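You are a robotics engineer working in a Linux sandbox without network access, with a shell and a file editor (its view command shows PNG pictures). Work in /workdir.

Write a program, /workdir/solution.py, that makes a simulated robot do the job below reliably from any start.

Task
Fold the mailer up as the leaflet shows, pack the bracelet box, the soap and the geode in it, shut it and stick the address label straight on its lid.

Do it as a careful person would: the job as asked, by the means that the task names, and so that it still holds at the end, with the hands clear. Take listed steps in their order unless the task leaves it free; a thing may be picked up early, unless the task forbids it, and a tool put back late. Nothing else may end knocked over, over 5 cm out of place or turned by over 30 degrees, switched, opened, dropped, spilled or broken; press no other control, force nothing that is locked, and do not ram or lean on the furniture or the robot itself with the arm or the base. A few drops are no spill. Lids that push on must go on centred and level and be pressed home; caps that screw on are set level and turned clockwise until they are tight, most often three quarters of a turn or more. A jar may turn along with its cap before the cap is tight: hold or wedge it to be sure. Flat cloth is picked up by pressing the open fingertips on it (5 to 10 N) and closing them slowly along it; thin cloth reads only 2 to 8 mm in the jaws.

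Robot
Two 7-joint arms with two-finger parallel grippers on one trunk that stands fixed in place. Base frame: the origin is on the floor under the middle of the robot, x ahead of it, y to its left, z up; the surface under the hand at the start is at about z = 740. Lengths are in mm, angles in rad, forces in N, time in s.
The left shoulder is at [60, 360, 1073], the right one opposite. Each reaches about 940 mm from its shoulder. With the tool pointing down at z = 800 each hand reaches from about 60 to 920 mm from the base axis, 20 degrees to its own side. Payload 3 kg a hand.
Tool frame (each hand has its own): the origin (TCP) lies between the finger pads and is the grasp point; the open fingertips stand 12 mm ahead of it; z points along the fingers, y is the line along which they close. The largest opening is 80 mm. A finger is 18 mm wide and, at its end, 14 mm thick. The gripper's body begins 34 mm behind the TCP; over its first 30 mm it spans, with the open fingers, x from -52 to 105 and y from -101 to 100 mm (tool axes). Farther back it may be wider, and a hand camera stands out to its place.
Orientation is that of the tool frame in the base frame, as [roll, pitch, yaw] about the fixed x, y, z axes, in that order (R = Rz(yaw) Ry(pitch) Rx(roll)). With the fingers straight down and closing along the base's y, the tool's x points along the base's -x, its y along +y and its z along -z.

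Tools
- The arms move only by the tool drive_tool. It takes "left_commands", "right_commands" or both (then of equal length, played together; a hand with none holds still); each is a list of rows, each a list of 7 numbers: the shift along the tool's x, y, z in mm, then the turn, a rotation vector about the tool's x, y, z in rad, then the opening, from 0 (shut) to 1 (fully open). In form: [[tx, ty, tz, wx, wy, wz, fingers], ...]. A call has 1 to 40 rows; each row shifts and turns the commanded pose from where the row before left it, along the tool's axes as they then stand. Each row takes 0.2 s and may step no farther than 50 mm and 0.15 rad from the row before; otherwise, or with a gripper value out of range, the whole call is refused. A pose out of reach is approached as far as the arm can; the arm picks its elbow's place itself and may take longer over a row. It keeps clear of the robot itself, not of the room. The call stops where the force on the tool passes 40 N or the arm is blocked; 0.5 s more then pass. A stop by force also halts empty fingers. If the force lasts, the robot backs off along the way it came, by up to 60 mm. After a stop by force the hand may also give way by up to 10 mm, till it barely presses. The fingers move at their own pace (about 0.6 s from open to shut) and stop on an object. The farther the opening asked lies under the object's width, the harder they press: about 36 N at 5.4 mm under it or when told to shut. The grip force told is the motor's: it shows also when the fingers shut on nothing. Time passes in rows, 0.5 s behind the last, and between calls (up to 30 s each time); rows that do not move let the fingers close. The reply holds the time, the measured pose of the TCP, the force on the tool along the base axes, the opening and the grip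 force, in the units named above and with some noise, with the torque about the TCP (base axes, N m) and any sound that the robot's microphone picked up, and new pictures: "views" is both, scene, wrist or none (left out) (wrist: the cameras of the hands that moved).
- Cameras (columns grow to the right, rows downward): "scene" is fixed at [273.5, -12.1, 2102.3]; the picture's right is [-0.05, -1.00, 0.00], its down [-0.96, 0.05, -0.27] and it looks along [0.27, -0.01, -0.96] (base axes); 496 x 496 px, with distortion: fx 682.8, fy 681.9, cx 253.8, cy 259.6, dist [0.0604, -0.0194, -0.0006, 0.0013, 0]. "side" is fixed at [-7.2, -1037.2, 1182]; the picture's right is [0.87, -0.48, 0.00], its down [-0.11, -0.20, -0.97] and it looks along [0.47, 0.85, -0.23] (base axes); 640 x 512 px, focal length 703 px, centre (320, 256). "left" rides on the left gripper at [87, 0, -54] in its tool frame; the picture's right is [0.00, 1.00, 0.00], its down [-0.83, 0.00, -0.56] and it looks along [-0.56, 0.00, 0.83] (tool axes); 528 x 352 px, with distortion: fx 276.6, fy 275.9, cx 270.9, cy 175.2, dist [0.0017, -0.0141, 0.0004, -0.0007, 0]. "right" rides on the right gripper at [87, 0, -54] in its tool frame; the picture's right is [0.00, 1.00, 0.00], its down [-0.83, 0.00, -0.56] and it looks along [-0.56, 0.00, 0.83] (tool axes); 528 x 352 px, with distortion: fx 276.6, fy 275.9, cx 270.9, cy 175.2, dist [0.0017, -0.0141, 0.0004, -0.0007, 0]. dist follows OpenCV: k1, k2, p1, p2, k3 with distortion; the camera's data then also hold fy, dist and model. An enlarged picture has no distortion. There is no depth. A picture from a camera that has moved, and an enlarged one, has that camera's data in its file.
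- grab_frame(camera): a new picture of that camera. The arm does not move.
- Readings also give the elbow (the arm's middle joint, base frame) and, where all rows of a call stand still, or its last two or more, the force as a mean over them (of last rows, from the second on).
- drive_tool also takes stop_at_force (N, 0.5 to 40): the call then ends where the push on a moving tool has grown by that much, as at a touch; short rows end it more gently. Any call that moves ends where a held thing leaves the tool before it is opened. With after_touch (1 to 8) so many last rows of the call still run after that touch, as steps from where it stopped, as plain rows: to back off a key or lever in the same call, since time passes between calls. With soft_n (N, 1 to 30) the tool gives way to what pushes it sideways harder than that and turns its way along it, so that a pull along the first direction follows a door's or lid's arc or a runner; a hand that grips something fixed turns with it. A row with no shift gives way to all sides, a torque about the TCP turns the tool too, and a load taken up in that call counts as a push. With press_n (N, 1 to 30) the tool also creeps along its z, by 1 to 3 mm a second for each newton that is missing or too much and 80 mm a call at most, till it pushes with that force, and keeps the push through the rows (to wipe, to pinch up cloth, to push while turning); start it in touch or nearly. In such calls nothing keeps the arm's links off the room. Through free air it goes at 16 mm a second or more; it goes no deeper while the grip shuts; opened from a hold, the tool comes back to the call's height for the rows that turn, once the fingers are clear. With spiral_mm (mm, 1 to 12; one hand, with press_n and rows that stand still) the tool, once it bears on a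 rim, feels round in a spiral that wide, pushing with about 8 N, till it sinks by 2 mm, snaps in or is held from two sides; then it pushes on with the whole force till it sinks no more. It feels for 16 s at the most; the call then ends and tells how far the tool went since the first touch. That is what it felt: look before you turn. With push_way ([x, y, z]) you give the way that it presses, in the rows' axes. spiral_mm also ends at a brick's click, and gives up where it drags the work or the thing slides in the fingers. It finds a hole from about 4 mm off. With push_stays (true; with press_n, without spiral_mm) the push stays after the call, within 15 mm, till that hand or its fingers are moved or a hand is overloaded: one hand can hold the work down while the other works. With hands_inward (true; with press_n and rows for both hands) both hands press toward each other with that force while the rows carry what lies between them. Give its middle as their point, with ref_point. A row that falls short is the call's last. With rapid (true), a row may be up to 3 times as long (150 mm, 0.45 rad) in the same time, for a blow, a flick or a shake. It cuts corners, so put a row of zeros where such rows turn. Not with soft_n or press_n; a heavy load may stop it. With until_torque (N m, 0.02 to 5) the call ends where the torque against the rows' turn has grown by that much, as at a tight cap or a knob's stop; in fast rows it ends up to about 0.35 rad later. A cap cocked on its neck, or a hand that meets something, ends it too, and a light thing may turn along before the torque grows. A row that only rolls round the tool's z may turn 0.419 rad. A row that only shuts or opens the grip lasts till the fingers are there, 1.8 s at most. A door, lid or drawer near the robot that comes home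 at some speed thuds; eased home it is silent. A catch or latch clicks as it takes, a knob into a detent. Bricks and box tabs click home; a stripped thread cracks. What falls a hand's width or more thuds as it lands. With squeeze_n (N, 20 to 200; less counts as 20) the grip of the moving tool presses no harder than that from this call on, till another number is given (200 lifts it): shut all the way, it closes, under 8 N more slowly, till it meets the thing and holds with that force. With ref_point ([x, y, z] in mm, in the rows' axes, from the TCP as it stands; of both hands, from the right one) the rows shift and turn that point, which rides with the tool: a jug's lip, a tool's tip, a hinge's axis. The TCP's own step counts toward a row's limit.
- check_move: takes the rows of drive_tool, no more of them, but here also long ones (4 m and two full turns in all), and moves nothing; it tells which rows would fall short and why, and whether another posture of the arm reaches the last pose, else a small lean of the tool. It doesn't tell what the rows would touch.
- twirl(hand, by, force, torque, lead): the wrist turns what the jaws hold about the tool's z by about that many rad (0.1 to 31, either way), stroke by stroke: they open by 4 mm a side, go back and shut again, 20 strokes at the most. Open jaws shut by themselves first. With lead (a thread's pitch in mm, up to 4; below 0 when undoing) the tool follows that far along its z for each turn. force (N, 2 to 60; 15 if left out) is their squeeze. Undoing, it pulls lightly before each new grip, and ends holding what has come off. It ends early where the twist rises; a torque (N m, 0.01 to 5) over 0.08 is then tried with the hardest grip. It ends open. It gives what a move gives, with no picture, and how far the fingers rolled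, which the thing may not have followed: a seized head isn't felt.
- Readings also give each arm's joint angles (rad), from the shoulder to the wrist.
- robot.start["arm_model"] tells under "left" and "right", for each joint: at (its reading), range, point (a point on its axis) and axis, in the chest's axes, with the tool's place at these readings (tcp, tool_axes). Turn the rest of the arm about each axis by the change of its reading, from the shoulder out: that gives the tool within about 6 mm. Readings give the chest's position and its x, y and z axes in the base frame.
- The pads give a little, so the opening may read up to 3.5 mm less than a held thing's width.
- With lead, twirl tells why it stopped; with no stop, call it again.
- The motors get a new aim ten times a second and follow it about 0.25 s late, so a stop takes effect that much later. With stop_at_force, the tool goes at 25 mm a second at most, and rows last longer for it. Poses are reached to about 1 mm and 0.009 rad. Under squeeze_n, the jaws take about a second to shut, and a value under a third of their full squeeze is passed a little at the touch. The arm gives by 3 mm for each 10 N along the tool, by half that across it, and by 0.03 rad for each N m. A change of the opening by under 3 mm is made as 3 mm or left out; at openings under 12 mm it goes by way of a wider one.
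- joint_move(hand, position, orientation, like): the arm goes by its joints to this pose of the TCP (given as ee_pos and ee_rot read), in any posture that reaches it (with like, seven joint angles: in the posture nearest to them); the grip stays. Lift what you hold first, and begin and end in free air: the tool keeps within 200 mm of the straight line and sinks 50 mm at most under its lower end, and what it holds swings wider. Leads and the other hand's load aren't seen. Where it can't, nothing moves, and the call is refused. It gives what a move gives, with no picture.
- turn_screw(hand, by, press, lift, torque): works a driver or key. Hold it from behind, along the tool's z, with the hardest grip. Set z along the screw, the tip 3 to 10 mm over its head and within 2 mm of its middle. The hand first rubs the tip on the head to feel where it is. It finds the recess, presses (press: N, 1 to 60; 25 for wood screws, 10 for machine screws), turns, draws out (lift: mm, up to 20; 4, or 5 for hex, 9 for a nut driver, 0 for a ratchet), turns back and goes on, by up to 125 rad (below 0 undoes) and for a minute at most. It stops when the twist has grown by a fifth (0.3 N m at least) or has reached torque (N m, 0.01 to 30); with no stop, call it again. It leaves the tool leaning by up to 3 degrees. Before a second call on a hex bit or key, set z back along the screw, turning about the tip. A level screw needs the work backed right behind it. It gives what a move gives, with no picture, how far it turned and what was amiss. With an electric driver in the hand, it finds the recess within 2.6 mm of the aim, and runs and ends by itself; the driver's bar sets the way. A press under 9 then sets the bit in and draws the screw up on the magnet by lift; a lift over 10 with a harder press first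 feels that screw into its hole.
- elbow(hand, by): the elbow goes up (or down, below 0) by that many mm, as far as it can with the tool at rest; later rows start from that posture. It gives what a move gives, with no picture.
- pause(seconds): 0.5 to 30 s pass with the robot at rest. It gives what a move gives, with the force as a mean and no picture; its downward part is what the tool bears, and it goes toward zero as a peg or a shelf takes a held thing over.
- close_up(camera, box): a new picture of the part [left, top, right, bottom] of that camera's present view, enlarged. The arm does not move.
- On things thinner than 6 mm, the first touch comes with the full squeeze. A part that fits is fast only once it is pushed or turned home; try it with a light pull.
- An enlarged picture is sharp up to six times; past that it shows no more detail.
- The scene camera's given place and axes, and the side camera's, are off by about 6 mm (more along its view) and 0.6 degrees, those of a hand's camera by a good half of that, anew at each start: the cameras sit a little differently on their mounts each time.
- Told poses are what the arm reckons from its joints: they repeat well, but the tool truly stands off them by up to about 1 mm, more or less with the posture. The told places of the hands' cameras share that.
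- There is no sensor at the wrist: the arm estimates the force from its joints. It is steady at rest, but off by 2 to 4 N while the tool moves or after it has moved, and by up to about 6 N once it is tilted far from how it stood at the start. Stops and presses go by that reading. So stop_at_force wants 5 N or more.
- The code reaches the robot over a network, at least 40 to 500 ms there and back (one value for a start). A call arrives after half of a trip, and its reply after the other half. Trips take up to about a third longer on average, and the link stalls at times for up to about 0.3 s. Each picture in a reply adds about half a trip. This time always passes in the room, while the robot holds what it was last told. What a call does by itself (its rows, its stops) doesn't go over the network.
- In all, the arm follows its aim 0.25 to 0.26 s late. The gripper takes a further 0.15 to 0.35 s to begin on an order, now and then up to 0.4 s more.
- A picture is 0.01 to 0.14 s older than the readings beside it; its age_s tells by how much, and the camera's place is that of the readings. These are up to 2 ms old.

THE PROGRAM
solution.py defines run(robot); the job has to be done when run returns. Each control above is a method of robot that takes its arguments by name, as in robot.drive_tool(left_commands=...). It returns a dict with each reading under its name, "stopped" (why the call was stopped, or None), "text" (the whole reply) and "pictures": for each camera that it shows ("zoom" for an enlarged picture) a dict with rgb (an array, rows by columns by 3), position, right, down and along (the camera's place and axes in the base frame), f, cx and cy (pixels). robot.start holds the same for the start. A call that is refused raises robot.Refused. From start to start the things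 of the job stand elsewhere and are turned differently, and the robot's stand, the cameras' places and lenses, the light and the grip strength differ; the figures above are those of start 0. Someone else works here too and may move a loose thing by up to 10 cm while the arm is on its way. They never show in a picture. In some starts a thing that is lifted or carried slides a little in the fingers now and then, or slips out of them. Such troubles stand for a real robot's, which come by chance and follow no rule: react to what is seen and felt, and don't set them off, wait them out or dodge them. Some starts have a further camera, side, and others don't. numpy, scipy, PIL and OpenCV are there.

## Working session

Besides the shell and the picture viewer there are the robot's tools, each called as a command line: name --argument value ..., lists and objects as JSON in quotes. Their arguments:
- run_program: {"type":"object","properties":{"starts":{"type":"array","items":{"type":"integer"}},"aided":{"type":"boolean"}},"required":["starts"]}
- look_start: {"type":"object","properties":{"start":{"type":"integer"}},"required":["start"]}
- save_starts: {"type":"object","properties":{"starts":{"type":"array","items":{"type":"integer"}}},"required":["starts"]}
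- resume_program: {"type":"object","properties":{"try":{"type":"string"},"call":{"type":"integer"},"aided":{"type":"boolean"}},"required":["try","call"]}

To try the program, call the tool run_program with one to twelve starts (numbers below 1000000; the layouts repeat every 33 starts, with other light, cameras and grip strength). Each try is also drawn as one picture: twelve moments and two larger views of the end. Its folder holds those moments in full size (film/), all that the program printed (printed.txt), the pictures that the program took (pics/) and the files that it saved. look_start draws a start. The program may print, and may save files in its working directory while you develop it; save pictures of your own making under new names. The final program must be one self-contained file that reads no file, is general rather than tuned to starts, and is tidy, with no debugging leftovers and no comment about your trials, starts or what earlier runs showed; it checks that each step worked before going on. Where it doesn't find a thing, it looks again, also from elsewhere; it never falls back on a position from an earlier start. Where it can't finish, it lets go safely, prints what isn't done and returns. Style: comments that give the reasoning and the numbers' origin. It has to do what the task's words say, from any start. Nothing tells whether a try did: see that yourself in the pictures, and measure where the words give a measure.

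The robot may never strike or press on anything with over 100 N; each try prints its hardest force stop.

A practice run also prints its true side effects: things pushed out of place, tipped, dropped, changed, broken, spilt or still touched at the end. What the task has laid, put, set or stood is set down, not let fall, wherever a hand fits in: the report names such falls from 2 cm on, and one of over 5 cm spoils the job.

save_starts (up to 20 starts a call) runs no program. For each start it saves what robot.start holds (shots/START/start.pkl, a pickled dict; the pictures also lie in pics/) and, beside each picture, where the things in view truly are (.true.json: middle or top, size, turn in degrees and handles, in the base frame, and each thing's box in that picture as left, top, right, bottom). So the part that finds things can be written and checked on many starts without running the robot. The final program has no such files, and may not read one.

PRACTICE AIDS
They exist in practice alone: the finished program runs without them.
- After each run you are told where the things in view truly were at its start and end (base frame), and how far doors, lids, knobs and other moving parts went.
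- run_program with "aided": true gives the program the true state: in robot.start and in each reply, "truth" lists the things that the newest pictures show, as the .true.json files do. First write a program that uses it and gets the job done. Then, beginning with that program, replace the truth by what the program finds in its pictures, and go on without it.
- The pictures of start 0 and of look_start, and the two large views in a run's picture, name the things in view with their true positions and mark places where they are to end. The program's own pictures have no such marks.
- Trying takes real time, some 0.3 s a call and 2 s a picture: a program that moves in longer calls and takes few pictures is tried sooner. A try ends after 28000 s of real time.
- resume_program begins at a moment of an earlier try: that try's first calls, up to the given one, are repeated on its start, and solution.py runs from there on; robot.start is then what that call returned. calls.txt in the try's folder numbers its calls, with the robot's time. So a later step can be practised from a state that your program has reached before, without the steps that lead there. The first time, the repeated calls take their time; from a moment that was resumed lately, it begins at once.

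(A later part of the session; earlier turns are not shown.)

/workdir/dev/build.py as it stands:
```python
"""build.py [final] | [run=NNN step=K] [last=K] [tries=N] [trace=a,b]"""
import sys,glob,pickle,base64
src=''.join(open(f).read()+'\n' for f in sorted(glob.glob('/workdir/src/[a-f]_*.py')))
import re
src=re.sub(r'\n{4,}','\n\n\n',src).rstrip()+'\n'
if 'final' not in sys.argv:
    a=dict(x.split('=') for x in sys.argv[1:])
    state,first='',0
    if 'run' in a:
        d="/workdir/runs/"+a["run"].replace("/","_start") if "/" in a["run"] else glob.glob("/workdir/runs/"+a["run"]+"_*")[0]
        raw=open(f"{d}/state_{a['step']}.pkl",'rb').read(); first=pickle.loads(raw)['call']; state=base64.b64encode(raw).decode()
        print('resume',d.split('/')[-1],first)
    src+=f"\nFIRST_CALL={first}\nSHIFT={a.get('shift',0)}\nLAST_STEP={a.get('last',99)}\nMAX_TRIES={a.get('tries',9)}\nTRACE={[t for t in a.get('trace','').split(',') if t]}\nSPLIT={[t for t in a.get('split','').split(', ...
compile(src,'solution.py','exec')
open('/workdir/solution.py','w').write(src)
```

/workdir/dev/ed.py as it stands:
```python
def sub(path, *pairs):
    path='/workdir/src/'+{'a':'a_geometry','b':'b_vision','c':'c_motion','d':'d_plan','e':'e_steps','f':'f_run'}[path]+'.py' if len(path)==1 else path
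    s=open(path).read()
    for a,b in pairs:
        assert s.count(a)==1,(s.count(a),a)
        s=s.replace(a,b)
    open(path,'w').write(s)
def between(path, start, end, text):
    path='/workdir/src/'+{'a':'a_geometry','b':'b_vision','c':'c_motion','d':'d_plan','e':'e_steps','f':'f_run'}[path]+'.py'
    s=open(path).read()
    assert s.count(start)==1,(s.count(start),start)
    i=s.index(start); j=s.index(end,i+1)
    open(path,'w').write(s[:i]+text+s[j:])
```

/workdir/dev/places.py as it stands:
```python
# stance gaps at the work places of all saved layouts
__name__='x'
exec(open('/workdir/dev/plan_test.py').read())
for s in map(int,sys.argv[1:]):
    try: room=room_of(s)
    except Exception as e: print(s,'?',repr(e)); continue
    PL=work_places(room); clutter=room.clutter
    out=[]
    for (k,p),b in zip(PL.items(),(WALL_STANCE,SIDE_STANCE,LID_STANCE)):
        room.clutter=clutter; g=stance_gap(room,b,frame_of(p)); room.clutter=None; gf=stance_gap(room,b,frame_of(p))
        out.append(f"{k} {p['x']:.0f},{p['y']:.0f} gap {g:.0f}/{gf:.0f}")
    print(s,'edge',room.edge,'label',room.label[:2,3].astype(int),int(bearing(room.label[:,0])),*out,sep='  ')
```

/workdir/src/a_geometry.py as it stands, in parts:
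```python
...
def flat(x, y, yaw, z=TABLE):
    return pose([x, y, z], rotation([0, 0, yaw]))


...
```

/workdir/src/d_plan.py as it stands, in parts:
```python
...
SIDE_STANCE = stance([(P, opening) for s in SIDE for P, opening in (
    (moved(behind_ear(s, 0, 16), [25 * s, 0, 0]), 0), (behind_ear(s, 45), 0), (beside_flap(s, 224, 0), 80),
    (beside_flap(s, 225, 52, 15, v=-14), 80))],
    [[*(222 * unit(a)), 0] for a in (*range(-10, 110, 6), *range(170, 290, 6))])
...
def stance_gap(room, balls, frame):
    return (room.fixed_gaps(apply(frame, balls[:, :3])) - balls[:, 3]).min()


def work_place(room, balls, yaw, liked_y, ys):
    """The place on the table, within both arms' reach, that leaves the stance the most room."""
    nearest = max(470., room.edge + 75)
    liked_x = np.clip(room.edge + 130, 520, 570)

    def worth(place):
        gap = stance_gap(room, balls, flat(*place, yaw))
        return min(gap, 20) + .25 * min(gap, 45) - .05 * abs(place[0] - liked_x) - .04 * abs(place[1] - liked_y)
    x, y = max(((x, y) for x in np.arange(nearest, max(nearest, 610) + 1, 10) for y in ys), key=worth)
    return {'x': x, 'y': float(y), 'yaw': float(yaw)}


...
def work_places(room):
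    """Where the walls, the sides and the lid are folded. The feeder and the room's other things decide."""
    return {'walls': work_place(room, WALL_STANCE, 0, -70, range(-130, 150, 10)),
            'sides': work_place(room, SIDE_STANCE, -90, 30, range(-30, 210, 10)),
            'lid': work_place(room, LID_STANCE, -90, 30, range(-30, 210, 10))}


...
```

```bash
cd /workdir && cat src/e_steps.py | sed -n 470,900p; cat src/f_run.py
```

```text
        arms.move({hand: [M @ behind_ear(s, angle) for angle in (125, 110, 95, 80, 65)]})
        arms.move({hand: moved(arms.aim[hand], s * 40 * M[:3, 0] + [0, 0, 60])})

    def turn_front_ear(self, s, name):
        """A push on a front ear would fold its wall instead, so it is pinched and turned about its crease.

        This ear hardly shows in the outline, so the jaws tell where it is: they catch it up to 45 degrees off their aim."""
        arms, M, hand = self.arms, self.frame(), HAND_ON[s]
        first = np.clip(self.angle(name), 0, 70)
        arms.travel({hand: raised(M @ astride_ear(s, first), 40)}, {hand: 70.})
        arms.move({hand: M @ astride_ear(s, first)}, 8)
        arms.grip(hand, 0., squeeze_n=20)
        if arms.opening(hand) < 1:
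            self.room.mailer[name] = 85. * (first < 35)
            raise Trouble(f'the {name} is not in the jaws')
        self.room.mailer[name] = 85.
        arms.move({hand: [M @ astride_ear(s, angle) for angle in np.linspace(first, 144, 14)]})
        arms.pause(5)
        if arms.opening(hand) < 1:
            raise Trouble(f'the {name} slid out of the jaws')
        self.creased.add(name)
        arms.move({hand: [M @ astride_ear(s, angle) for angle in (130, 115, 100, 88)]})
        arms.grip(hand, 30.)
        arms.move({hand: raised(arms.aim[hand], 45)})

    def raise_flaps(self, attempt):
        """Lifts both side flaps by their tips at once, so that the two pushes cancel.

        The first lift only curls the tips up; the second takes them with the fingers' flat sides."""
        arms, M = self.arms, self.frame()
        shift = dict.fromkeys(HANDS, np.zeros(3))

        def both(points, step=10.):
            arms.move({HAND_ON[s]: [moved(M @ beside_flap(s, *point), shift[HAND_ON[s]]) for point in points] for s in SIDE}, step)

        def by_edge(angle, push):
            return 93 + (120.2 - push) * cos(angle) + .9 * sin(angle), 1.5 + (120.2 - push) * sin(angle) - .9 * cos(angle)

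        def by_side(angle):
            return (93 + ramp(angle, 2, 118, 15, 116.5, 40, 117, 90, 118) * cos(angle) + 1.5 * sin(angle),
                    118 * sin(angle) - ramp(angle, 2, 3.5, 40, 4, 70, 4.5))
        arms.travel({HAND_ON[s]: M @ beside_flap(s, 222, 28) for s in SIDE}, dict.fromkeys(HANDS, 80.))
        higher = arms.feel({HAND_ON[s]: M @ beside_flap(s, 222, 0) for s in SIDE})
        shift = {hand: np.array([0, 0, higher[hand] - .2]) for hand in HANDS}
        both([by_edge(0, -8)])
        both([by_edge(0, 3)], 2)
        for s in SIDE:                  # the tips are where the fingers stopped
            give = arms.give(HAND_ON[s]) @ M[:3, 0] * s
            shift[HAND_ON[s]] += s * M[:3, 0] * np.clip(give - 3 - .5 * attempt, -2.5, 1.5)
        self.expect({SIDE[s] + name: angle for s in SIDE for name, angle in (('outer', 33.), ('top', 10.), ('inner', 4.))})
        both([by_edge(angle, 3) for angle in (0, 2, 5, 9, 14, 19)])
        arms.pause(1)
        both([by_edge(14, 3), by_edge(9, 3), by_edge(6, -8), (222, 8)])
        both([(222, 1)], 1.5)
        both([(211, 1)], 2)
        both([by_side(angle) for angle in (4, 7, 11, 15, 20, 25, 30, 36, 42, 48, 54, 61, 68, 75)], 15)
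        arms.pause(3)
        both([by_side(angle) for angle in (65, 55, 45, 38)] + [(215, 62), (230, 80)], 15)
        self.look()
        return all(self.flap_height(s) > 50 for s in SIDE)

    def flap_height(self, s):
        return past_flap_tip(*(self.angle(SIDE[s] + name) for name in FLAP), 0, 0)[1]

    def draw_ears(self, s):
        """Presses a fingertip on the top corner of each ear on one side and draws the two together.

        That stands front and back wall square, which they don't by themselves, and holds the box."""
        arms, M, hand = self.arms, self.frame(), HAND_ON[s]
        frames = panel_frames({**self.room.mailer, 'x': 0., 'y': 0., 'yaw': 0.})
        back, front = (apply(frames[SIDE[s] + name], [s * EAR_CORNER[0], t * EAR_CORNER[1], CARD / 2]) for t, name in EARS.items())
        u, v, z = (back + front) / 2 - [0, 0, TABLE]
        start = np.array([v, z, np.clip(back[1] - front[1] - 14, 44, 80)])
        square = np.array([0, 55, 44])                  # the corners of square walls lie 55 high and 59 apart
        self.hold(hand, M @ on_side(s, abs(u), v, z), 5, start[2], elbow=ROLLING_ELBOWS)
        pressed = arms.aim[hand][:3, 3] - (M @ on_side(s, abs(u), v, z))[:3, 3]
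        for share in (.25, .5, .75, 1):
            v, z, opening = start + share * (square - start)
            arms.move({hand: moved(M @ on_side(s, abs(u), v, z), (1 + share) * pressed)}, 1.5, {hand: opening})
        self.expect({'front': 86., 'back': 86.})

    def roll_over(self, s, v):
        """Stands a side wall up and folds its inner wall down over the ears, ending with the jaws astride both."""
        arms, M, hand = self.arms, self.frame(), HAND_ON[s]
        folds = [self.angle(SIDE[s] + name) for name in FLAP]

        def flap(*folds, lean=20):
            return M @ beside_flap(s, *past_flap_tip(*folds, lean), lean, v=v)
        if sum(folds[1:]) < 70:
            # Under a low flap the hand leans less, or its outer finger would meet the table.
            entry = flap(folds[0] - 6, *folds[1:], 18, lean=ramp(self.flap_height(s), 35, 0, 65, 15))
            arms.travel({hand: moved(entry, s * 30 * M[:3, 0])}, elbows=ROLLING_ELBOWS)
            arms.move({hand: entry})
            arms.move({hand: [flap(*point) for point in (
                (35, 10, 4, 18), (45, 13, 5, 18), (53, 16, 6, 18), (60, 18, 6, 18), (68, 20, 7, 17), (75, 22, 7, 17), (83, 24, 8, 16),
                (90, 26, 8, 16), (91, 33, 10, 15), (91, 42, 13, 15), (91, 47, 15, 14), (91, 53, 20, 14)) if point[0] > folds[0]]}, 12)
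        else:                           # it was rolled before and has sprung open
            over = M @ beside_flap(s, 48, 70, 24, v=v)
            arms.travel({hand: over @ pose([0, 0, -60])}, elbows=ROLLING_ELBOWS)
            arms.move({hand: over}, 6)
        self.expect_wall(s)
        # As the jaws narrow, the outer finger comes in beside the wall and the inner one folds the flap down.
        for opening in (60., 48., 38.):
            arms.move({hand: M @ beside_flap(s, 48, 70, 24, opening, v)}, 5, {hand: opening})
        if arms.opening(hand) > 45:
            raise Trouble(f'the {SIDE[s]}flap is wedged between the fingers')
        arms.move({hand: [M @ beside_flap(s, u, z, lean, 38, v) for u, z, lean in ((45, 55, 12), (44, 40, 0), (44, 18, 0))]}, 4)

    def expect_wall(self, s):
        names = [SIDE[s] + name for name in FLAP]
        self.expect(dict.fromkeys(names, 90.))
        self.others.append({**self.room.mailer, **dict(zip(names, (52., 46., 58.)))})       # rolled and sprung open

    def roll_side(self, s):
        """One hand holds the box; the other rolls a side wall and presses its tabs into their slots."""
        arms, M, hand, v = self.arms, self.frame(), HAND_ON[s], -8

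        def astride(u, z):
            return M @ tip([s * u, v, z], down(-90))
        self.stand_by(**{hand: SIDE_VIEW})
        second = self.side_stands(-s)
        if second:
            self.hold(opposite(hand), M @ on_side(-s, 89, -28, WALL_TOP), 10, 0., elbow=ROLLING_ELBOWS)
        else:
            self.draw_ears(-s)          # the wall's top only passes the ears of square walls
        if self.side_stands(s):         # from an earlier try; not being home, it may have sprung open meanwhile
            self.expect_wall(s)
            self.look([hand], held=True)
        if self.side_stands(s):
            arms.travel({hand: astride(80, 95)}, {hand: 50.}, ROLLING_ELBOWS)
            self.expect_wall(s)
            arms.move({hand: astride(80, 18)}, 4, stop_at_force=TOUCH)
        else:
            self.roll_over(s, v)
        self.ease(opposite(hand), 3 if second else -1.5)        # the jaws centre the box, which would jolt a hand that pressed on it
        arms.move({hand: astride(84, 18)}, 8, {hand: 26.})
        palm, home = astride(89.5, WALL_TOP - PALM), False
        for _ in range(5):
            # The tabs scrape over the base on their way to the slots. That takes a firm squeeze, or several.
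            arms.move({hand: astride(89.5, 18)}, 8, {hand: 0.}, squeeze_n=75)
            arms.pause(.5)
            if arms.opening(hand) < 11:         # outer wall, ear and inner wall are 10 mm together
                arms.grip(hand, 0., squeeze_n=20)
                arms.land({hand: palm}, 9)      # the fingers drag the tabs into the slots' mouths ...
                arms.grip(hand, 13.5)
                arms.move({hand: raised(arms.aim[hand], -2)}, 1)        # ... and the palm presses them home
                home = arms.pose(hand)[2, 3] - palm[2, 3] < SEATED
                arms.move({hand: astride(89.5, 18)}, 4)
            if home:
                break
            arms.grip(hand, 26.)
        arms.grip(hand, 80.)                # wide, or a wall that springs open would be lifted along
        arms.move({hand: astride(89.5, 95)})
        self.let_go(opposite(hand))
        self.look()
        if home and self.angle(SIDE[s] + 'outer') > 83:         # the outline hardly shows the inner wall, but it was felt
            self.room.mailer.update({SIDE[s] + name: 90. for name in FLAP})
        return home and self.side_stands(s)

    def side_stands(self, s):
        return self.angle(SIDE[s] + 'outer') > 83 and self.angle(SIDE[s] + 'top') + self.angle(SIDE[s] + 'inner') > 150

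    def press_side(self, s):
        """Presses a wall's top with about 25 N. It is home where the fingers sink to the wall's height."""
        arms, hand = self.arms, HAND_ON[s]
        top = self.frame() @ tip([s * 88, 0, 62], down(-90, -90, 8))
        arms.travel({hand: raised(top, 25)}, {hand: 0.})
        arms.land({hand: top}, 12)
        home = arms.pose(hand)[2, 3] - top[2, 3] < SEATED
        self.let_go(hand)
        return home

    def seat_sides(self, attempt):
        for s in (1, -1):
            if not (self.side_stands(s) and self.press_side(s)):
                self.roll_side(s)
                return False
            self.stand_by(**{HAND_ON[s]: SIDE_VIEW})
        self.room.mailer.update({SIDE[s] + name: angle for s in SIDE for name, angle in (
            ('outer', 90.), ('top', 93.), ('inner', 87.), ('front ear', 90.), ('back ear', 90.))}, front=90., back=90.)
        self.loose = {'lid', 'tuck'}
        self.look()
        return True

    # ------------------------------------------------------------ the lid

    def fold_tuck(self, attempt):
        """Presses the tuck flap's edge toward the lid's crease. The push goes down into the box, so it needs no holding."""
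        self.look()
        arms, M = self.arms, self.frame()
        chord = LID_LENGTH * unit(0) + TUCK_LENGTH * unit(self.angle('tuck'))
        length, slope = np.linalg.norm(chord), 90 + self.angle('lid') + bearing(chord)

        def at(angle, distance):
            return M @ tip([0, *(LID_CREASE + distance * unit(angle))], down(180))
        arms.travel({'left': at(slope, length + 25)}, {'left': 0.})
        arms.move({'left': at(slope, length + 4)}, 8)
        arms.move({'left': at(slope, length - 4)}, 2)
        self.expect({'tuck': 91., 'lid': -22.})
        arms.move({'left': [at(ramp(distance, 100, 92, length, slope), distance) for distance in np.linspace(length - 4, 75, 20)]}, 4)
        arms.pause(5)
        arms.move({'left': at(92, 150)})
        self.look()
        return self.angle('tuck') > 80

    def fold_wing(self, s):
        """One hand stands the lid upright and presses on its top edge, the other sweeps the wing in."""
        arms, M, hand = self.arms, self.frame(), HAND_ON[s]
        other, name, slope = opposite(hand), SIDE[s] + 'wing', 90 + self.angle('lid')

        def on_nose(angle, dz):
            return raised(M @ tip([0, *(LID_CREASE + 105.5 * unit(angle))], down(-90)), dz)
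        self.hold(other, on_nose(slope, 0), 2)
        arms.move({other: [on_nose(angle, -3) for angle in np.linspace(slope, 88, 5)]}, 8)
        arms.move({other: on_nose(88, -9)}, 2)
        self.expect({'lid': -2.})
        first = max(0., self.angle(name) - 15)
        arms.travel({hand: moved(M @ at_wing(s, first, 15), s * 40 * M[:3, 0])}, {hand: 0.})
        self.expect({name: 89.})
        arms.move({hand: [M @ at_wing(s, first, 15)] + [M @ at_wing(s, angle) for angle in np.linspace(first, 153, 13)]})
        arms.pause(5)
        arms.move({hand: [M @ at_wing(s, angle) for angle in (140, 120, 100, 80)] + [moved(M @ at_wing(s, 80), s * 50 * M[:3, 0])]}, 12)
        self.let_go(other)
        self.expect({'lid': -13.})
        self.look()
        return self.angle(name) > 80

    def lower_lid(self, attempt):
        """Draws the lid forward with a fingertip pressed on its top edge: a level push would slide the box."""
        arms, M, rise = self.arms, self.frame(), 90 - self.angle('lid')

        def on_nose(angle, gap):        # with the rear one of the open fingers
            return M @ tip([0, *(LID_CREASE + (105.5 + gap) * unit(180 - angle) - [47, 0])], down(180))
        arms.travel({'left': raised(on_nose(rise, 0), 28)}, {'left': 80.})
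        arms.land({'left': on_nose(rise, 0)}, 3)
        self.expect({'lid': 30.})
        arms.move({'left': [on_nose(angle, ramp(angle, 54, -1, 75, -3)) for angle in np.linspace(rise, 35, 11)]}, 8)
        arms.pause(4)
        arms.move({'left': [on_nose(angle, -1) for angle in (42, 50, 58, 66)] + [on_nose(70, 10), raised(on_nose(70, 10), 20)]}, 8)
        self.look()
        return self.angle('lid') > 15

    def shut_lid(self, attempt):
        """With one finger on the lid and one on the tuck flap, bends the flap in so that it passes the front wall."""
        arms, M = self.arms, self.frame()
        rise, tuck = 94 - self.angle('lid'), self.angle('tuck')
        if rise > 20:
            start = M @ astride_nose(max(rise, 48), tuck, 45)[0]
            arms.travel({'left': start @ pose([0, 0, -45])}, {'left': 45.})
            arms.move({'left': start})
            self.expect({'lid': 90., 'tuck': 90., 'left wing': 90., 'right wing': 90.})
            arms.move({'left': [M @ astride_nose(angle, tuck, 45)[0] for angle in np.linspace(max(rise, 48), 46, 4)]}, 6)
            for rises, tuck in (((42,), 100), ((37, 32, 27, 22, 17), 115)):
                opening = astride_nose(30, tuck)[1]
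                arms.move({'left': [M @ astride_nose(angle, tuck)[0] for angle in rises]}, 3, {'left': opening})
            lean = np.degrees(np.arccos(-arms.aim['left'][2, 2]))
            arms.move({'left': [M @ astride_nose(angle, tuck, opening, tilt)[0]
                                 for angle, tilt in ((15, .7 * lean), (13, .3 * lean), (11, 0), (8, -8))]}, 3)
            arms.move({'left': M @ astride_nose(-6, tuck, opening, -8)[0]}, 2)
            self.let_go('left')
        self.expect({'lid': 90.})
        self.hold('left', M @ tip([0, -25, LID_TOP], down(180)), 7, 0.)
        arms.pause(5)
        self.let_go('left')
        self.look(also=LOW_VIEW)
        return self.is_shut()

    def is_shut(self):
        return min(self.angle(name) for name in ('lid', 'tuck', 'left wing', 'right wing')) > 80

    # ------------------------------------------------------------ the label

    def seek_label(self):
        room = self.room
        for turn, elevation, distance in ((200, 68, 240), (240, 62, 300), (170, 70, 380)):
            self.arms.travel({'right': camera_pose('right', room.label[:3, 3], bearing(room.label[:, 0]) + turn, elevation, distance)}, {'right': 80.})
            view = self.view('right')
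            label = find_label(view)
            if label is not None:
                finer = find_label(view, label[:2, 3], 80)
                return label if finer is None else finer
        return None

    def peel_label(self, attempt):
        """Pinches the corner that stands out of the feeder, from the right, and peels the label up."""
        room, arms = self.room, self.arms
        label = self.seek_label()
        if label is None:
            raise Trouble('the label is not seen on the feeder')
        room.label = label

        self.skew = next((skew for skew in range(0, 40, 5) if reach_left('right', label @ at_label(skew, 55, 14)) > 15), 40)

        def at(back, z):
            return label @ at_label(self.skew, back, z)
        arms.travel({'right': at(55, 14)}, {'right': 24.})
        arms.move({'right': [at(32, 2), at(-2, -1.5)]}, 6)        # the lower finger passes 4 mm under the label's edge
        arms.move({'right': at(-1.5, 4)}, 2)
        arms.move({'right': at(-1, 7)}, 2, {'right': 14.})
        arms.move({'right': at(0, 10)}, 2, {'right': 0.}, squeeze_n=20)
        arms.move({'right': [at(4, 18), at(8, 30)]}, 3)
        arms.move({'right': [at(14, 45), at(20, 60), at(25, 80), at(30, 110)]}, 5)
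        arms.load['right'] = np.array([[-19, 0, 35, 28], [-19, 0, 68, 30]], float)
        if find_label(self.view('scene', label[:3, 3]), label[:2, 3], 80) is None:
            return True
        arms.load['right'] = None
        return False

    def on_lid(self, hand, u, v=LABEL_PLACE[1]):
        """The edge of closed fingertips on the shut lid, each hand leant to its own side."""
        side = 180 if hand == 'left' else 0
        return self.frame() @ tip([u, v, LID_TOP], down(side, side, 45 if hand == 'left' else 25), x=8)

    def label_on_lid(self, views):
        """How the label lies off its place on the lid, or None if it is not there."""
        return next((patch for view in views for patch in white_patches(view, self.frame() @ LABEL_ON_LID, 90)), None)

    def label_in_hand(self):
        """How the label sits in the right hand's fingers, off the way it was meant to be pinched."""
        meant = self.arms.pose('right') @ np.linalg.inv(at_label(self.skew, 2, 0, 90))
        for side, elevation in ((90, 48), (120, 55), (70, 40)):
            self.arms.travel({'left': camera_pose('left', meant[:3, 3], side, elevation, 270)}, {'left': 80.})
            for patch in white_patches(self.view('left'), meant, 75):
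                return patch
        raise Trouble('the label is not seen in the fingers')

    def lay_label(self, attempt):
        """The glue would pull the lid up and drag the box, so the left hand holds the lid and then the label."""
        arms = self.arms
        if self.label_on_lid(self.look(['left'])) is not None and arms.load['right'] is None:
            return True
        arms.travel({'right': raised(self.frame() @ laying_label(self.skew, 52), 28)})
        M = self.frame() @ LABEL_ON_LID @ np.linalg.inv(LABEL_ON_LID @ self.label_in_hand())

        def at(*place):
            return M @ laying_label(self.skew, *place)
        self.hold('left', self.on_lid('left', -72), 5, 0.)
        arms.move({'right': raised(at(52), 28)}, 6)
        arms.move({'right': at(52)}, 6)
        arms.load['right'] = None
        arms.move({'right': [at(height) for height in (47, 42, 36, 30, 24, 18)]}, 2.5)
        pin = self.on_lid('left', *(LABEL_PLACE + [-32, 20 * sin(self.skew)]))
        arms.move({'left': [raised(self.on_lid('left', -72), 12), raised(pin, 12)]}, 8)
        arms.land({'left': pin}, 5)
        arms.move({'right': at(20)}, 2, {'right': 13.})
        arms.move({'right': at(20, 30)}, 1.5)
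        arms.move({'right': at(55, 60)})
        self.let_go('left')
        return True

    def smooth_label(self, attempt):
        """Wipes the label down from its fixed end, in lanes as wide as the closed fingers."""
        arms = self.arms
        self.look()
        self.hold('left', self.on_lid('left', -72), 8, 0.)
        for v in LABEL_PLACE[1] + np.array([0, -13, 13]):
            start, end = (self.on_lid('right', LABEL_PLACE[0] + u, v) for u in (-41, 47))
            arms.travel({'right': raised(start, 15)}, {'right': 0.})
            higher = arms.feel({'right': start})['right']
            arms.move({'right': raised(end, higher - 2.5)}, 5)
            arms.move({'right': raised(end, 15)}, 5)
        self.let_go('left')
        label = self.label_on_lid(self.look(also=LOW_VIEW))
        return self.is_shut() and label is not None and abs(bearing(label[:, 0])) < 5

    # ------------------------------------------------------------ the order of the steps

    def steps(self):
        """What is to be done, at which work place, how, and in how many tries at most."""
        return [
            ('find the things', None, self.survey, 3),
            ('clear the ground', None, self.clear_ground, 6),
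            ('slide the blank into place', None, self.slide_blank, 6),
            ('fold the front wall', 'walls', self.fold_front, 5),
            ('raise the end of the lid', 'walls', self.curl_tuck, 5),
            ('fold the back wall', 'walls', self.fold_back, 4),
            ('turn the box', None, lambda attempt: self.move_box('sides'), 3),
            ('fold the right ears', 'sides', lambda attempt: self.fold_ears(1), 4),
            ('fold the left ears', 'sides', lambda attempt: self.fold_ears(-1), 4),
            ('raise the side flaps', 'sides', self.raise_flaps, 5),
            ('roll the right wall', 'sides', lambda attempt: self.roll_side(1), 4),
            ('roll the left wall', 'sides', lambda attempt: self.roll_side(-1), 4),
            ('press the side walls home', None, self.seat_sides, 3),
            ('draw the box to the middle', None, lambda attempt: self.move_box('lid'), 3),
            *((f'pack the {name}', 'lid', lambda attempt, name=name: self.pack(name), 5) for name in PACKING),
            ('fold the tuck flap', 'lid', self.fold_tuck, 4),
            ('fold the left wing', 'lid', lambda attempt: self.fold_wing(-1), 3),
            ('fold the right wing', 'lid', lambda attempt: self.fold_wing(1), 3),
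            ('lower the lid', None, self.lower_lid, 3),
            ('shut the lid', None, self.shut_lid, 4),
            ('peel the label off', None, self.peel_label, 4),
            ('lay the label on the lid', None, self.lay_label, 2),
            ('smooth the label down', None, self.smooth_label, 2)]

    def recover(self):
        """Gets the hands clear, puts down what is carried and finds the mailer again."""
        arms = self.arms
        arms.withdraw()
        if self.carried and self.has_slipped():
            arms.load['left'] = self.carried = None
        if self.carried:
            self.park()
        if self.places:
            self.look()

    def attempt(self, what, place, step, tries):
        for attempt in range(tries):
            try:
                if self.carried or self.others:         # the last recovery was cut short
                    self.recover()
                if place and not self.is_at(place, 35, 12):
                    self.slide_blank(attempt) if self.angle('front') < 45 else self.move_box(place)
                if step(attempt):
                    return True
                print(f'{what}: not right yet')
            except (Trouble, self.robot.Refused) as trouble:
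                print(f'{what}: {trouble}')
                try:
                    self.recover()
                except (Trouble, self.robot.Refused) as further:
                    print(f'{what}: {further}')
        return False
def run(robot):
    job = Job(robot)
    steps = job.steps()
    for index, step in enumerate(steps):
        if not job.attempt(*step):
            with suppress(Trouble, robot.Refused):
                job.recover()
            print('Not done:', ', '.join(what for what, *_ in steps[index:]))
            return
    print('Done: the mailer is folded, packed, shut and labelled.')
```

```bash
cd /workdir && cat > /tmp/e1.py <<'EOF'
exec(open('/workdir/dev/ed.py').read())
sub('d',
("""    \"\"\"The place on the table, within both arms' reach, that leaves the stance the most room.\"\"\"
""", """    \"\"\"The place on the table, within both arms' reach, that leaves the stance the most room.

    Nearer than 500 mm the forearms get in each other's way, and past y = 200 the right arm is at full stretch.\"\"\"
"""),
("""        gap = stance_gap(room, balls, flat(*place, yaw))
        return min(gap, 20) + .25 * min(gap, 45) - .05 * abs(place[0] - liked_x) - .04 * abs(place[1] - liked_y)
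""", """        (x, y), gap = place, stance_gap(room, balls, flat(*place, yaw))
        awkward = .1 * max(500 - x, 0) + .3 * max(y - 200, 0)
        return min(gap, 20) + .25 * min(gap, 45) - .05 * abs(x - liked_x) - .04 * abs(y - liked_y) - awkward
"""),
("work_place(room, SIDE_STANCE, -90, 30, range(-30, 210, 10))", "work_place(room, SIDE_STANCE, -90, 30, range(-30, 280, 10))"))
EOF
python3 /tmp/e1.py && python3 dev/build.py && python3 dev/places.py $(seq 0 29) > /tmp/places_after.txt; diff /tmp/places_before.txt /tmp/places_after.txt; cat dev/plan_test.py | head -40
```

```text
10c10
< 9  edge  395.0  label  [ 578 -220]  9  walls 480,140 gap 44/44  sides 470,190 gap 45/45  lid 520,180 gap 47/47
---
> 9  edge  395.0  label  [ 578 -220]  9  walls 500,140 gap 34/34  sides 480,190 gap 42/42  lid 520,180 gap 47/47
19c19
< 18  edge  395.0  label  [ 558 -315]  0  walls 520,70 gap 50/50  sides 470,90 gap 41/41  lid 520,80 gap 48/48
---
> 18  edge  395.0  label  [ 558 -315]  0  walls 520,70 gap 50/50  sides 500,160 gap 43/45  lid 520,80 gap 48/48
21,22c21,22
< 20  edge  460.0  label  [ 501 -211]  -6  walls 575,140 gap 26/26  sides 605,200 gap -17/-17  lid 575,160 gap 46/46
< 21  edge  530.0  label  [ 481 -299]  25  walls 605,100 gap 47/47  sides 605,200 gap 17/17  lid 605,120 gap 50/50
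---
> 20  edge  460.0  label  [ 501 -211]  -6  walls 575,140 gap 26/26  sides 575,260 gap 25/25  lid 575,160 gap 46/46
> 21  edge  530.0  label  [ 481 -299]  25  walls 605,100 gap 47/47  sides 605,210 gap 23/23  lid 605,120 gap 50/50
exec(open('/workdir/dev/tv.py').read())
import sys,time
def room_of(s):
    views,tr,st=shot(s)
    room=Room()
    m=tr['mailer']; room.mailer={'x':m['centre'][0],'y':m['centre'][1],'yaw':m['yaw']}
    for n in GOODS:
        if n in tr: room.goods[n]=flat(*tr[n]['centre'][:2],tr[n]['yaw'])
    l=tr['address label']
    room.label=flat(*l['centre'][:2],wrap(l['yaw']+90,-90,180),815)
    room.chart(views)
    x,y=room.GRID[...,0],room.GRID[...,1]
    hidden=(room.clutter==0)&((x>room.edge+400)|(y>560)|(y<-560))
    room.clutter=ndimage.distance_transform_edt(~hidden)*room.CELL
    return room
def px(p): return np.int32(np.stack([(700-p[...,1])*.3,(1050-p[...,0])*.3],-1))
def drawblank(im,st,col):
    for n,f in panel_frames(st).items(): cv2.polylines(im,[px(apply(f,OUTLINE[n]))],True,col,1)
def drawgood(im,n,f,col):
    a,b=np.array(GOODS[n][:2])/2
    cv2.polylines(im,[px(apply(f,[[a,b,0],[-a,b,0],[-a,-b,0],[a,-b,0]]))],True,col,2)
if __name__=='__main__':
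  ims=[]
  for s in map(int,sys.argv[1:]):
    room=room_of(s); t=time.time()
    PL=work_places(room); W,B=PL['walls'],PL['sides']
    t1=time.time(); sl=plan_slides(room,room.mailer,W,False); t2=time.time()
    use=ground_in_use(room,sl,PL)
    im=np.full((270,420,3),255,np.uint8)
    G=px(room.GRID)
    for mask,col in((use==0,(225,225,255)),(room.clutter==0,(150,150,150))):
        for p in G[mask]: cv2.circle(im,tuple(map(int,p)),1,col,-1)
    cv2.line(im,(0,int((1050-room.edge)*.3)),(420,int((1050-room.edge)*.3)),(0,0,0),1)
    F,h=room.feeder(); cv2.fillPoly(im,[px(apply(F,np.array([[1,1,0],[-1,1,0],[-1,-1,0],[1,-1,0]])*h))],(60,60,60))
    drawblank(im,room.mailer,(0,150,150))
    costs=[];at=room.mailer
    for pair,stop in sl:
        drawblank(im,stop,(255,120,0) if stop is not sl[-1][1] else (0,0,255))
        costs.append(round(slide_cost(room,between(at,stop,9),pair,False))); at=stop
    parks=[]
```

```bash
cd /workdir && cat dev/build.py && cat dev/z_dev.py | head -120 && tail -5 solution.py
```

```text
"""build.py [final] | [run=NNN step=K] [last=K] [tries=N] [trace=a,b]"""
import sys,glob,pickle,base64
src=''.join(open(f).read()+'\n' for f in sorted(glob.glob('/workdir/src/[a-f]_*.py')))
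import re
src=re.sub(r'\n{4,}','\n\n\n',src).rstrip()+'\n'
if 'final' not in sys.argv:
    a=dict(x.split('=') for x in sys.argv[1:])
    state,first='',0
    if 'run' in a:
        d="/workdir/runs/"+a["run"].replace("/","_start") if "/" in a["run"] else glob.glob("/workdir/runs/"+a["run"]+"_*")[0]
        raw=open(f"{d}/state_{a['step']}.pkl",'rb').read(); first=pickle.loads(raw)['call']; state=base64.b64encode(raw).decode()
        print('resume',d.split('/')[-1],first)
    src+=f"\nFIRST_CALL={first}\nSHIFT={a.get('shift',0)}\nLAST_STEP={a.get('last',99)}\nMAX_TRIES={a.get('tries',9)}\nTRACE={[t for t in a.get('trace','').split(',') if t]}\nSPLIT={[t for t in a.get('split','').split(',') if t]}\nSTATE={state!r}\nARM_MODEL={pickle.load(open('/workdir/shots/0/start.pkl','rb'))['arm_model']!r}\n"+open('/workdir/dev/z_dev.py').read()+('\n'+open('/workdir/dev/'+a['exp']+'.py').read() if 'exp' in a else '')
compile(src,'solution.py','exec')
open('/workdir/solution.py','w').write(src)


# ======== development wrapper (not part of the final program)
import pickle, sys, time, traceback, base64
np.set_printoptions(precision=1, suppress=True, linewidth=250)
LOG = open('log.txt', 'w', buffering=1)
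TN = {'front': 'front wall', 'back': 'back wall', 'lid': 'lid', 'tuck': 'tuck flap'}
for _s in ('left ', 'right '):
    TN.update({_s + a: _s + b for a, b in (('back ear', 'back ear'), ('front ear', 'front ear'), ('wing', 'lid wing'), ('outer', 'outer wall'), ('top', 'wall top'), ('inner', 'inner wall'))})
SHORT = {n: (n[0].upper() if ' ' not in n else n[0] + ''.join(w[0] for w in n.split()[1:])) for n in TN}


def log(*a):
    print(*a, file=LOG)


class Spy:
    def __init__(self, robot):
        self._r, self.start, self.Refused = robot, robot.start, robot.Refused
        self.n, self.truth, self.t, self.fresh, self.pics = FIRST_CALL, {}, 0, set(), 0
        self.seen, self.moved = {}, 0
        self.take(robot.start)

    def take(self, r):
        if r.get('truth'):
            self.fresh = {t['name'] for t in r['truth']}
        for t in r.get('truth') or []:
            self.truth[t['name']] = t
            if r.get('pictures'):
                self.seen[t['name']] = self.n
            self.seen.setdefault(t['name'], -1)

    def state(self):
        m = self.truth.get('mailer')
        if not m:
            return None
        st = {'x': m['centre'][0], 'y': m['centre'][1], 'yaw': m['yaw']}
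        st.update({n: self.truth['mailer ' + t]['now'] for n, t in TN.items() if 'mailer ' + t in self.truth and self.seen['mailer ' + t] >= self.moved})
        return st

    def __getattr__(self, name):
        def call(**kw):
            keys = [k for k in kw if k.endswith('_commands')]
            if name == 'drive_tool' and len(kw[keys[0]]) > 2 and any(f'{f.name}:{f.lineno}'.startswith(tuple(SPLIT)) for f in traceback.extract_stack()) \
                    and not any(f.name == 'travel' for f in traceback.extract_stack()):
                for i in range(0, len(kw[keys[0]]), 2):
                    r = call(**{**kw, **{k: kw[k][i:i + 2] for k in keys}})
                    if r['stopped']:
                        break
                return r
            where = '>'.join(f'{f.name}:{f.lineno}' for f in traceback.extract_stack()[:-1] if f.name in Job.__dict__ and f.name not in ('attempt', 'view'))
            via = [f.name for f in traceback.extract_stack()[:-1] if f.name in Arms.__dict__][:1]
            try:
                r = getattr(self._r, name)(**kw)
            except self.Refused as e:
                self.n += 1
                log(self.n, where, name, 'STOP REFUSED', str(e)[:200])
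                raise
            self.n += 1
            self.take(r)
            self.t = r.get('time', self.t)
            if name == 'check_move':
                if 'fall short' in r['text']:
                    log(self.n, where, 'CHECK', r['text'][:230].replace('\n', ' / '))
                return r
            if name in ('grab_frame', 'close_up'):
                self.pics += 1
                log(self.n, name, kw['camera'], 'pic', self.pics)
                return r
            self.moved = self.n
            hands = [h for h in HANDS if h + '_commands' in kw or kw.get('hand') == h]
            rows = max([len(kw[h + '_commands']) for h in hands if h + '_commands' in kw] or [0])
            heard = [l[:260] for l in r['text'].splitlines() if not l.startswith(('stops so far', 'time', 'left_', 'right_', 'chest', 'left joints', 'right joints', 'stopped'))]
            log(self.n, f'{self.t:.0f}s', where, *via, rows or name, *[
                f"|{h[0]} {np.array(r[h + '_ee_pos'])} F{np.rint(r[h + '_force']).astype(int)} o{r[h + '_opening']:.1f}" + (f" e{(np.array(r[h + '_elbow'][:2]) - SHOULDER[h]) @ unit(bearing(r[h + '_ee_pos'][:2] - SHOULDER[h]) + 90 * OUTWARD[h]):.0f}" + ('f' if r[h + '_joint angles'][1] < 0 else '') + (' WRIST' if abs(r[h + '_joint angles'][4]) > 1.7 and r[h + '_joint angles'][5] < -.1 else '') if rows > 5 or not rows else '') for h in (HANDS if SPLIT else hands or HANDS)],
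                *heard, *(['STOP', r['stopped'][:90]] if r['stopped'] else []))
            if TRACE and any(k in where for k in TRACE) and hands:
                self.n += 1
                self.pics += 1
                self.take(self._r.grab_frame(camera=opposite(hands[0]) if 'ear' in where else 'scene'))
                log(self.n, '      true', fmt(self.state()) if 'label' not in where else [self.truth.get('address label', {}).get(k) for k in ('centre', 'yaw', 'tilt')] + [r['right_grip_force']])
            return r
        return call


def fmt(st, other=None):
    if st is None:
        return '-'
    return ' '.join(f"{SHORT.get(k, k)}={v:.0f}" + (f"({wrap(v - other[k]):+.1f})" if other and k in other and abs(wrap(v - other[k])) > (.9 if k in ('x', 'y', 'yaw') else 2.5) else '')
                    for k, v in st.items() if abs(v) > .6 or k in ('x', 'y', 'yaw') or other and abs(other.get(k, 0)) > 2.5)


SPY = None
_follow, _view_init, _measure = follow, View.__init__, measure_good


def view_init(self, picture, camera, balls):
    _view_init(self, picture, camera, balls)
    self.meta = dict(n=SPY.n, pic=SPY.pics, camera=camera.name, balls=balls, error=camera.error.copy(), gain=camera.gain)


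View.__init__ = view_init


def follow(views, guesses, spread):
    t0 = time.process_time()
    st = _follow(views, guesses, spread)
    tr = SPY.state()
    pickle.dump(dict(views=[v.meta for v in views], guesses=guesses, spread=spread, truth=tr, found=st, fresh=SPY.fresh), open(f'look_{SPY.n}.pkl', 'wb'))
    log('   LOOK', fmt(st and {**dict.fromkeys(['x', 'y', 'yaw', *TN], 0.), **st}, tr), '' if st else 'FAILED true: ' + fmt(tr), f'[{time.process_time() - t0:.1f}s', f'{agreement(views, st):.2f}]' if st else ']')
    return st


def measure_good(view, name, near, floor=TABLE):
    g = _measure(view, name, near, floor)
    t = SPY.truth.get(name)
    if view.meta['n'] == SPY.n:
        pickle.dump(dict(view=view.meta, name=name, near=near, floor=floor, truth=t), open(f'good_{SPY.n}.pkl', 'wb'))
        log('   GOOD', name, None if g is None else (g[:2, 3], round(bearing(g[:, 0]))), t and (t['centre'], t['yaw'], t['tilt']))
    return g
            print('FAILED at', index, what)
            break
    else:
        print('ALL DONE')
    print(f'{spy.n} calls, {spy.t:.0f} s, real {time.time() - t0:.0f} s')
```

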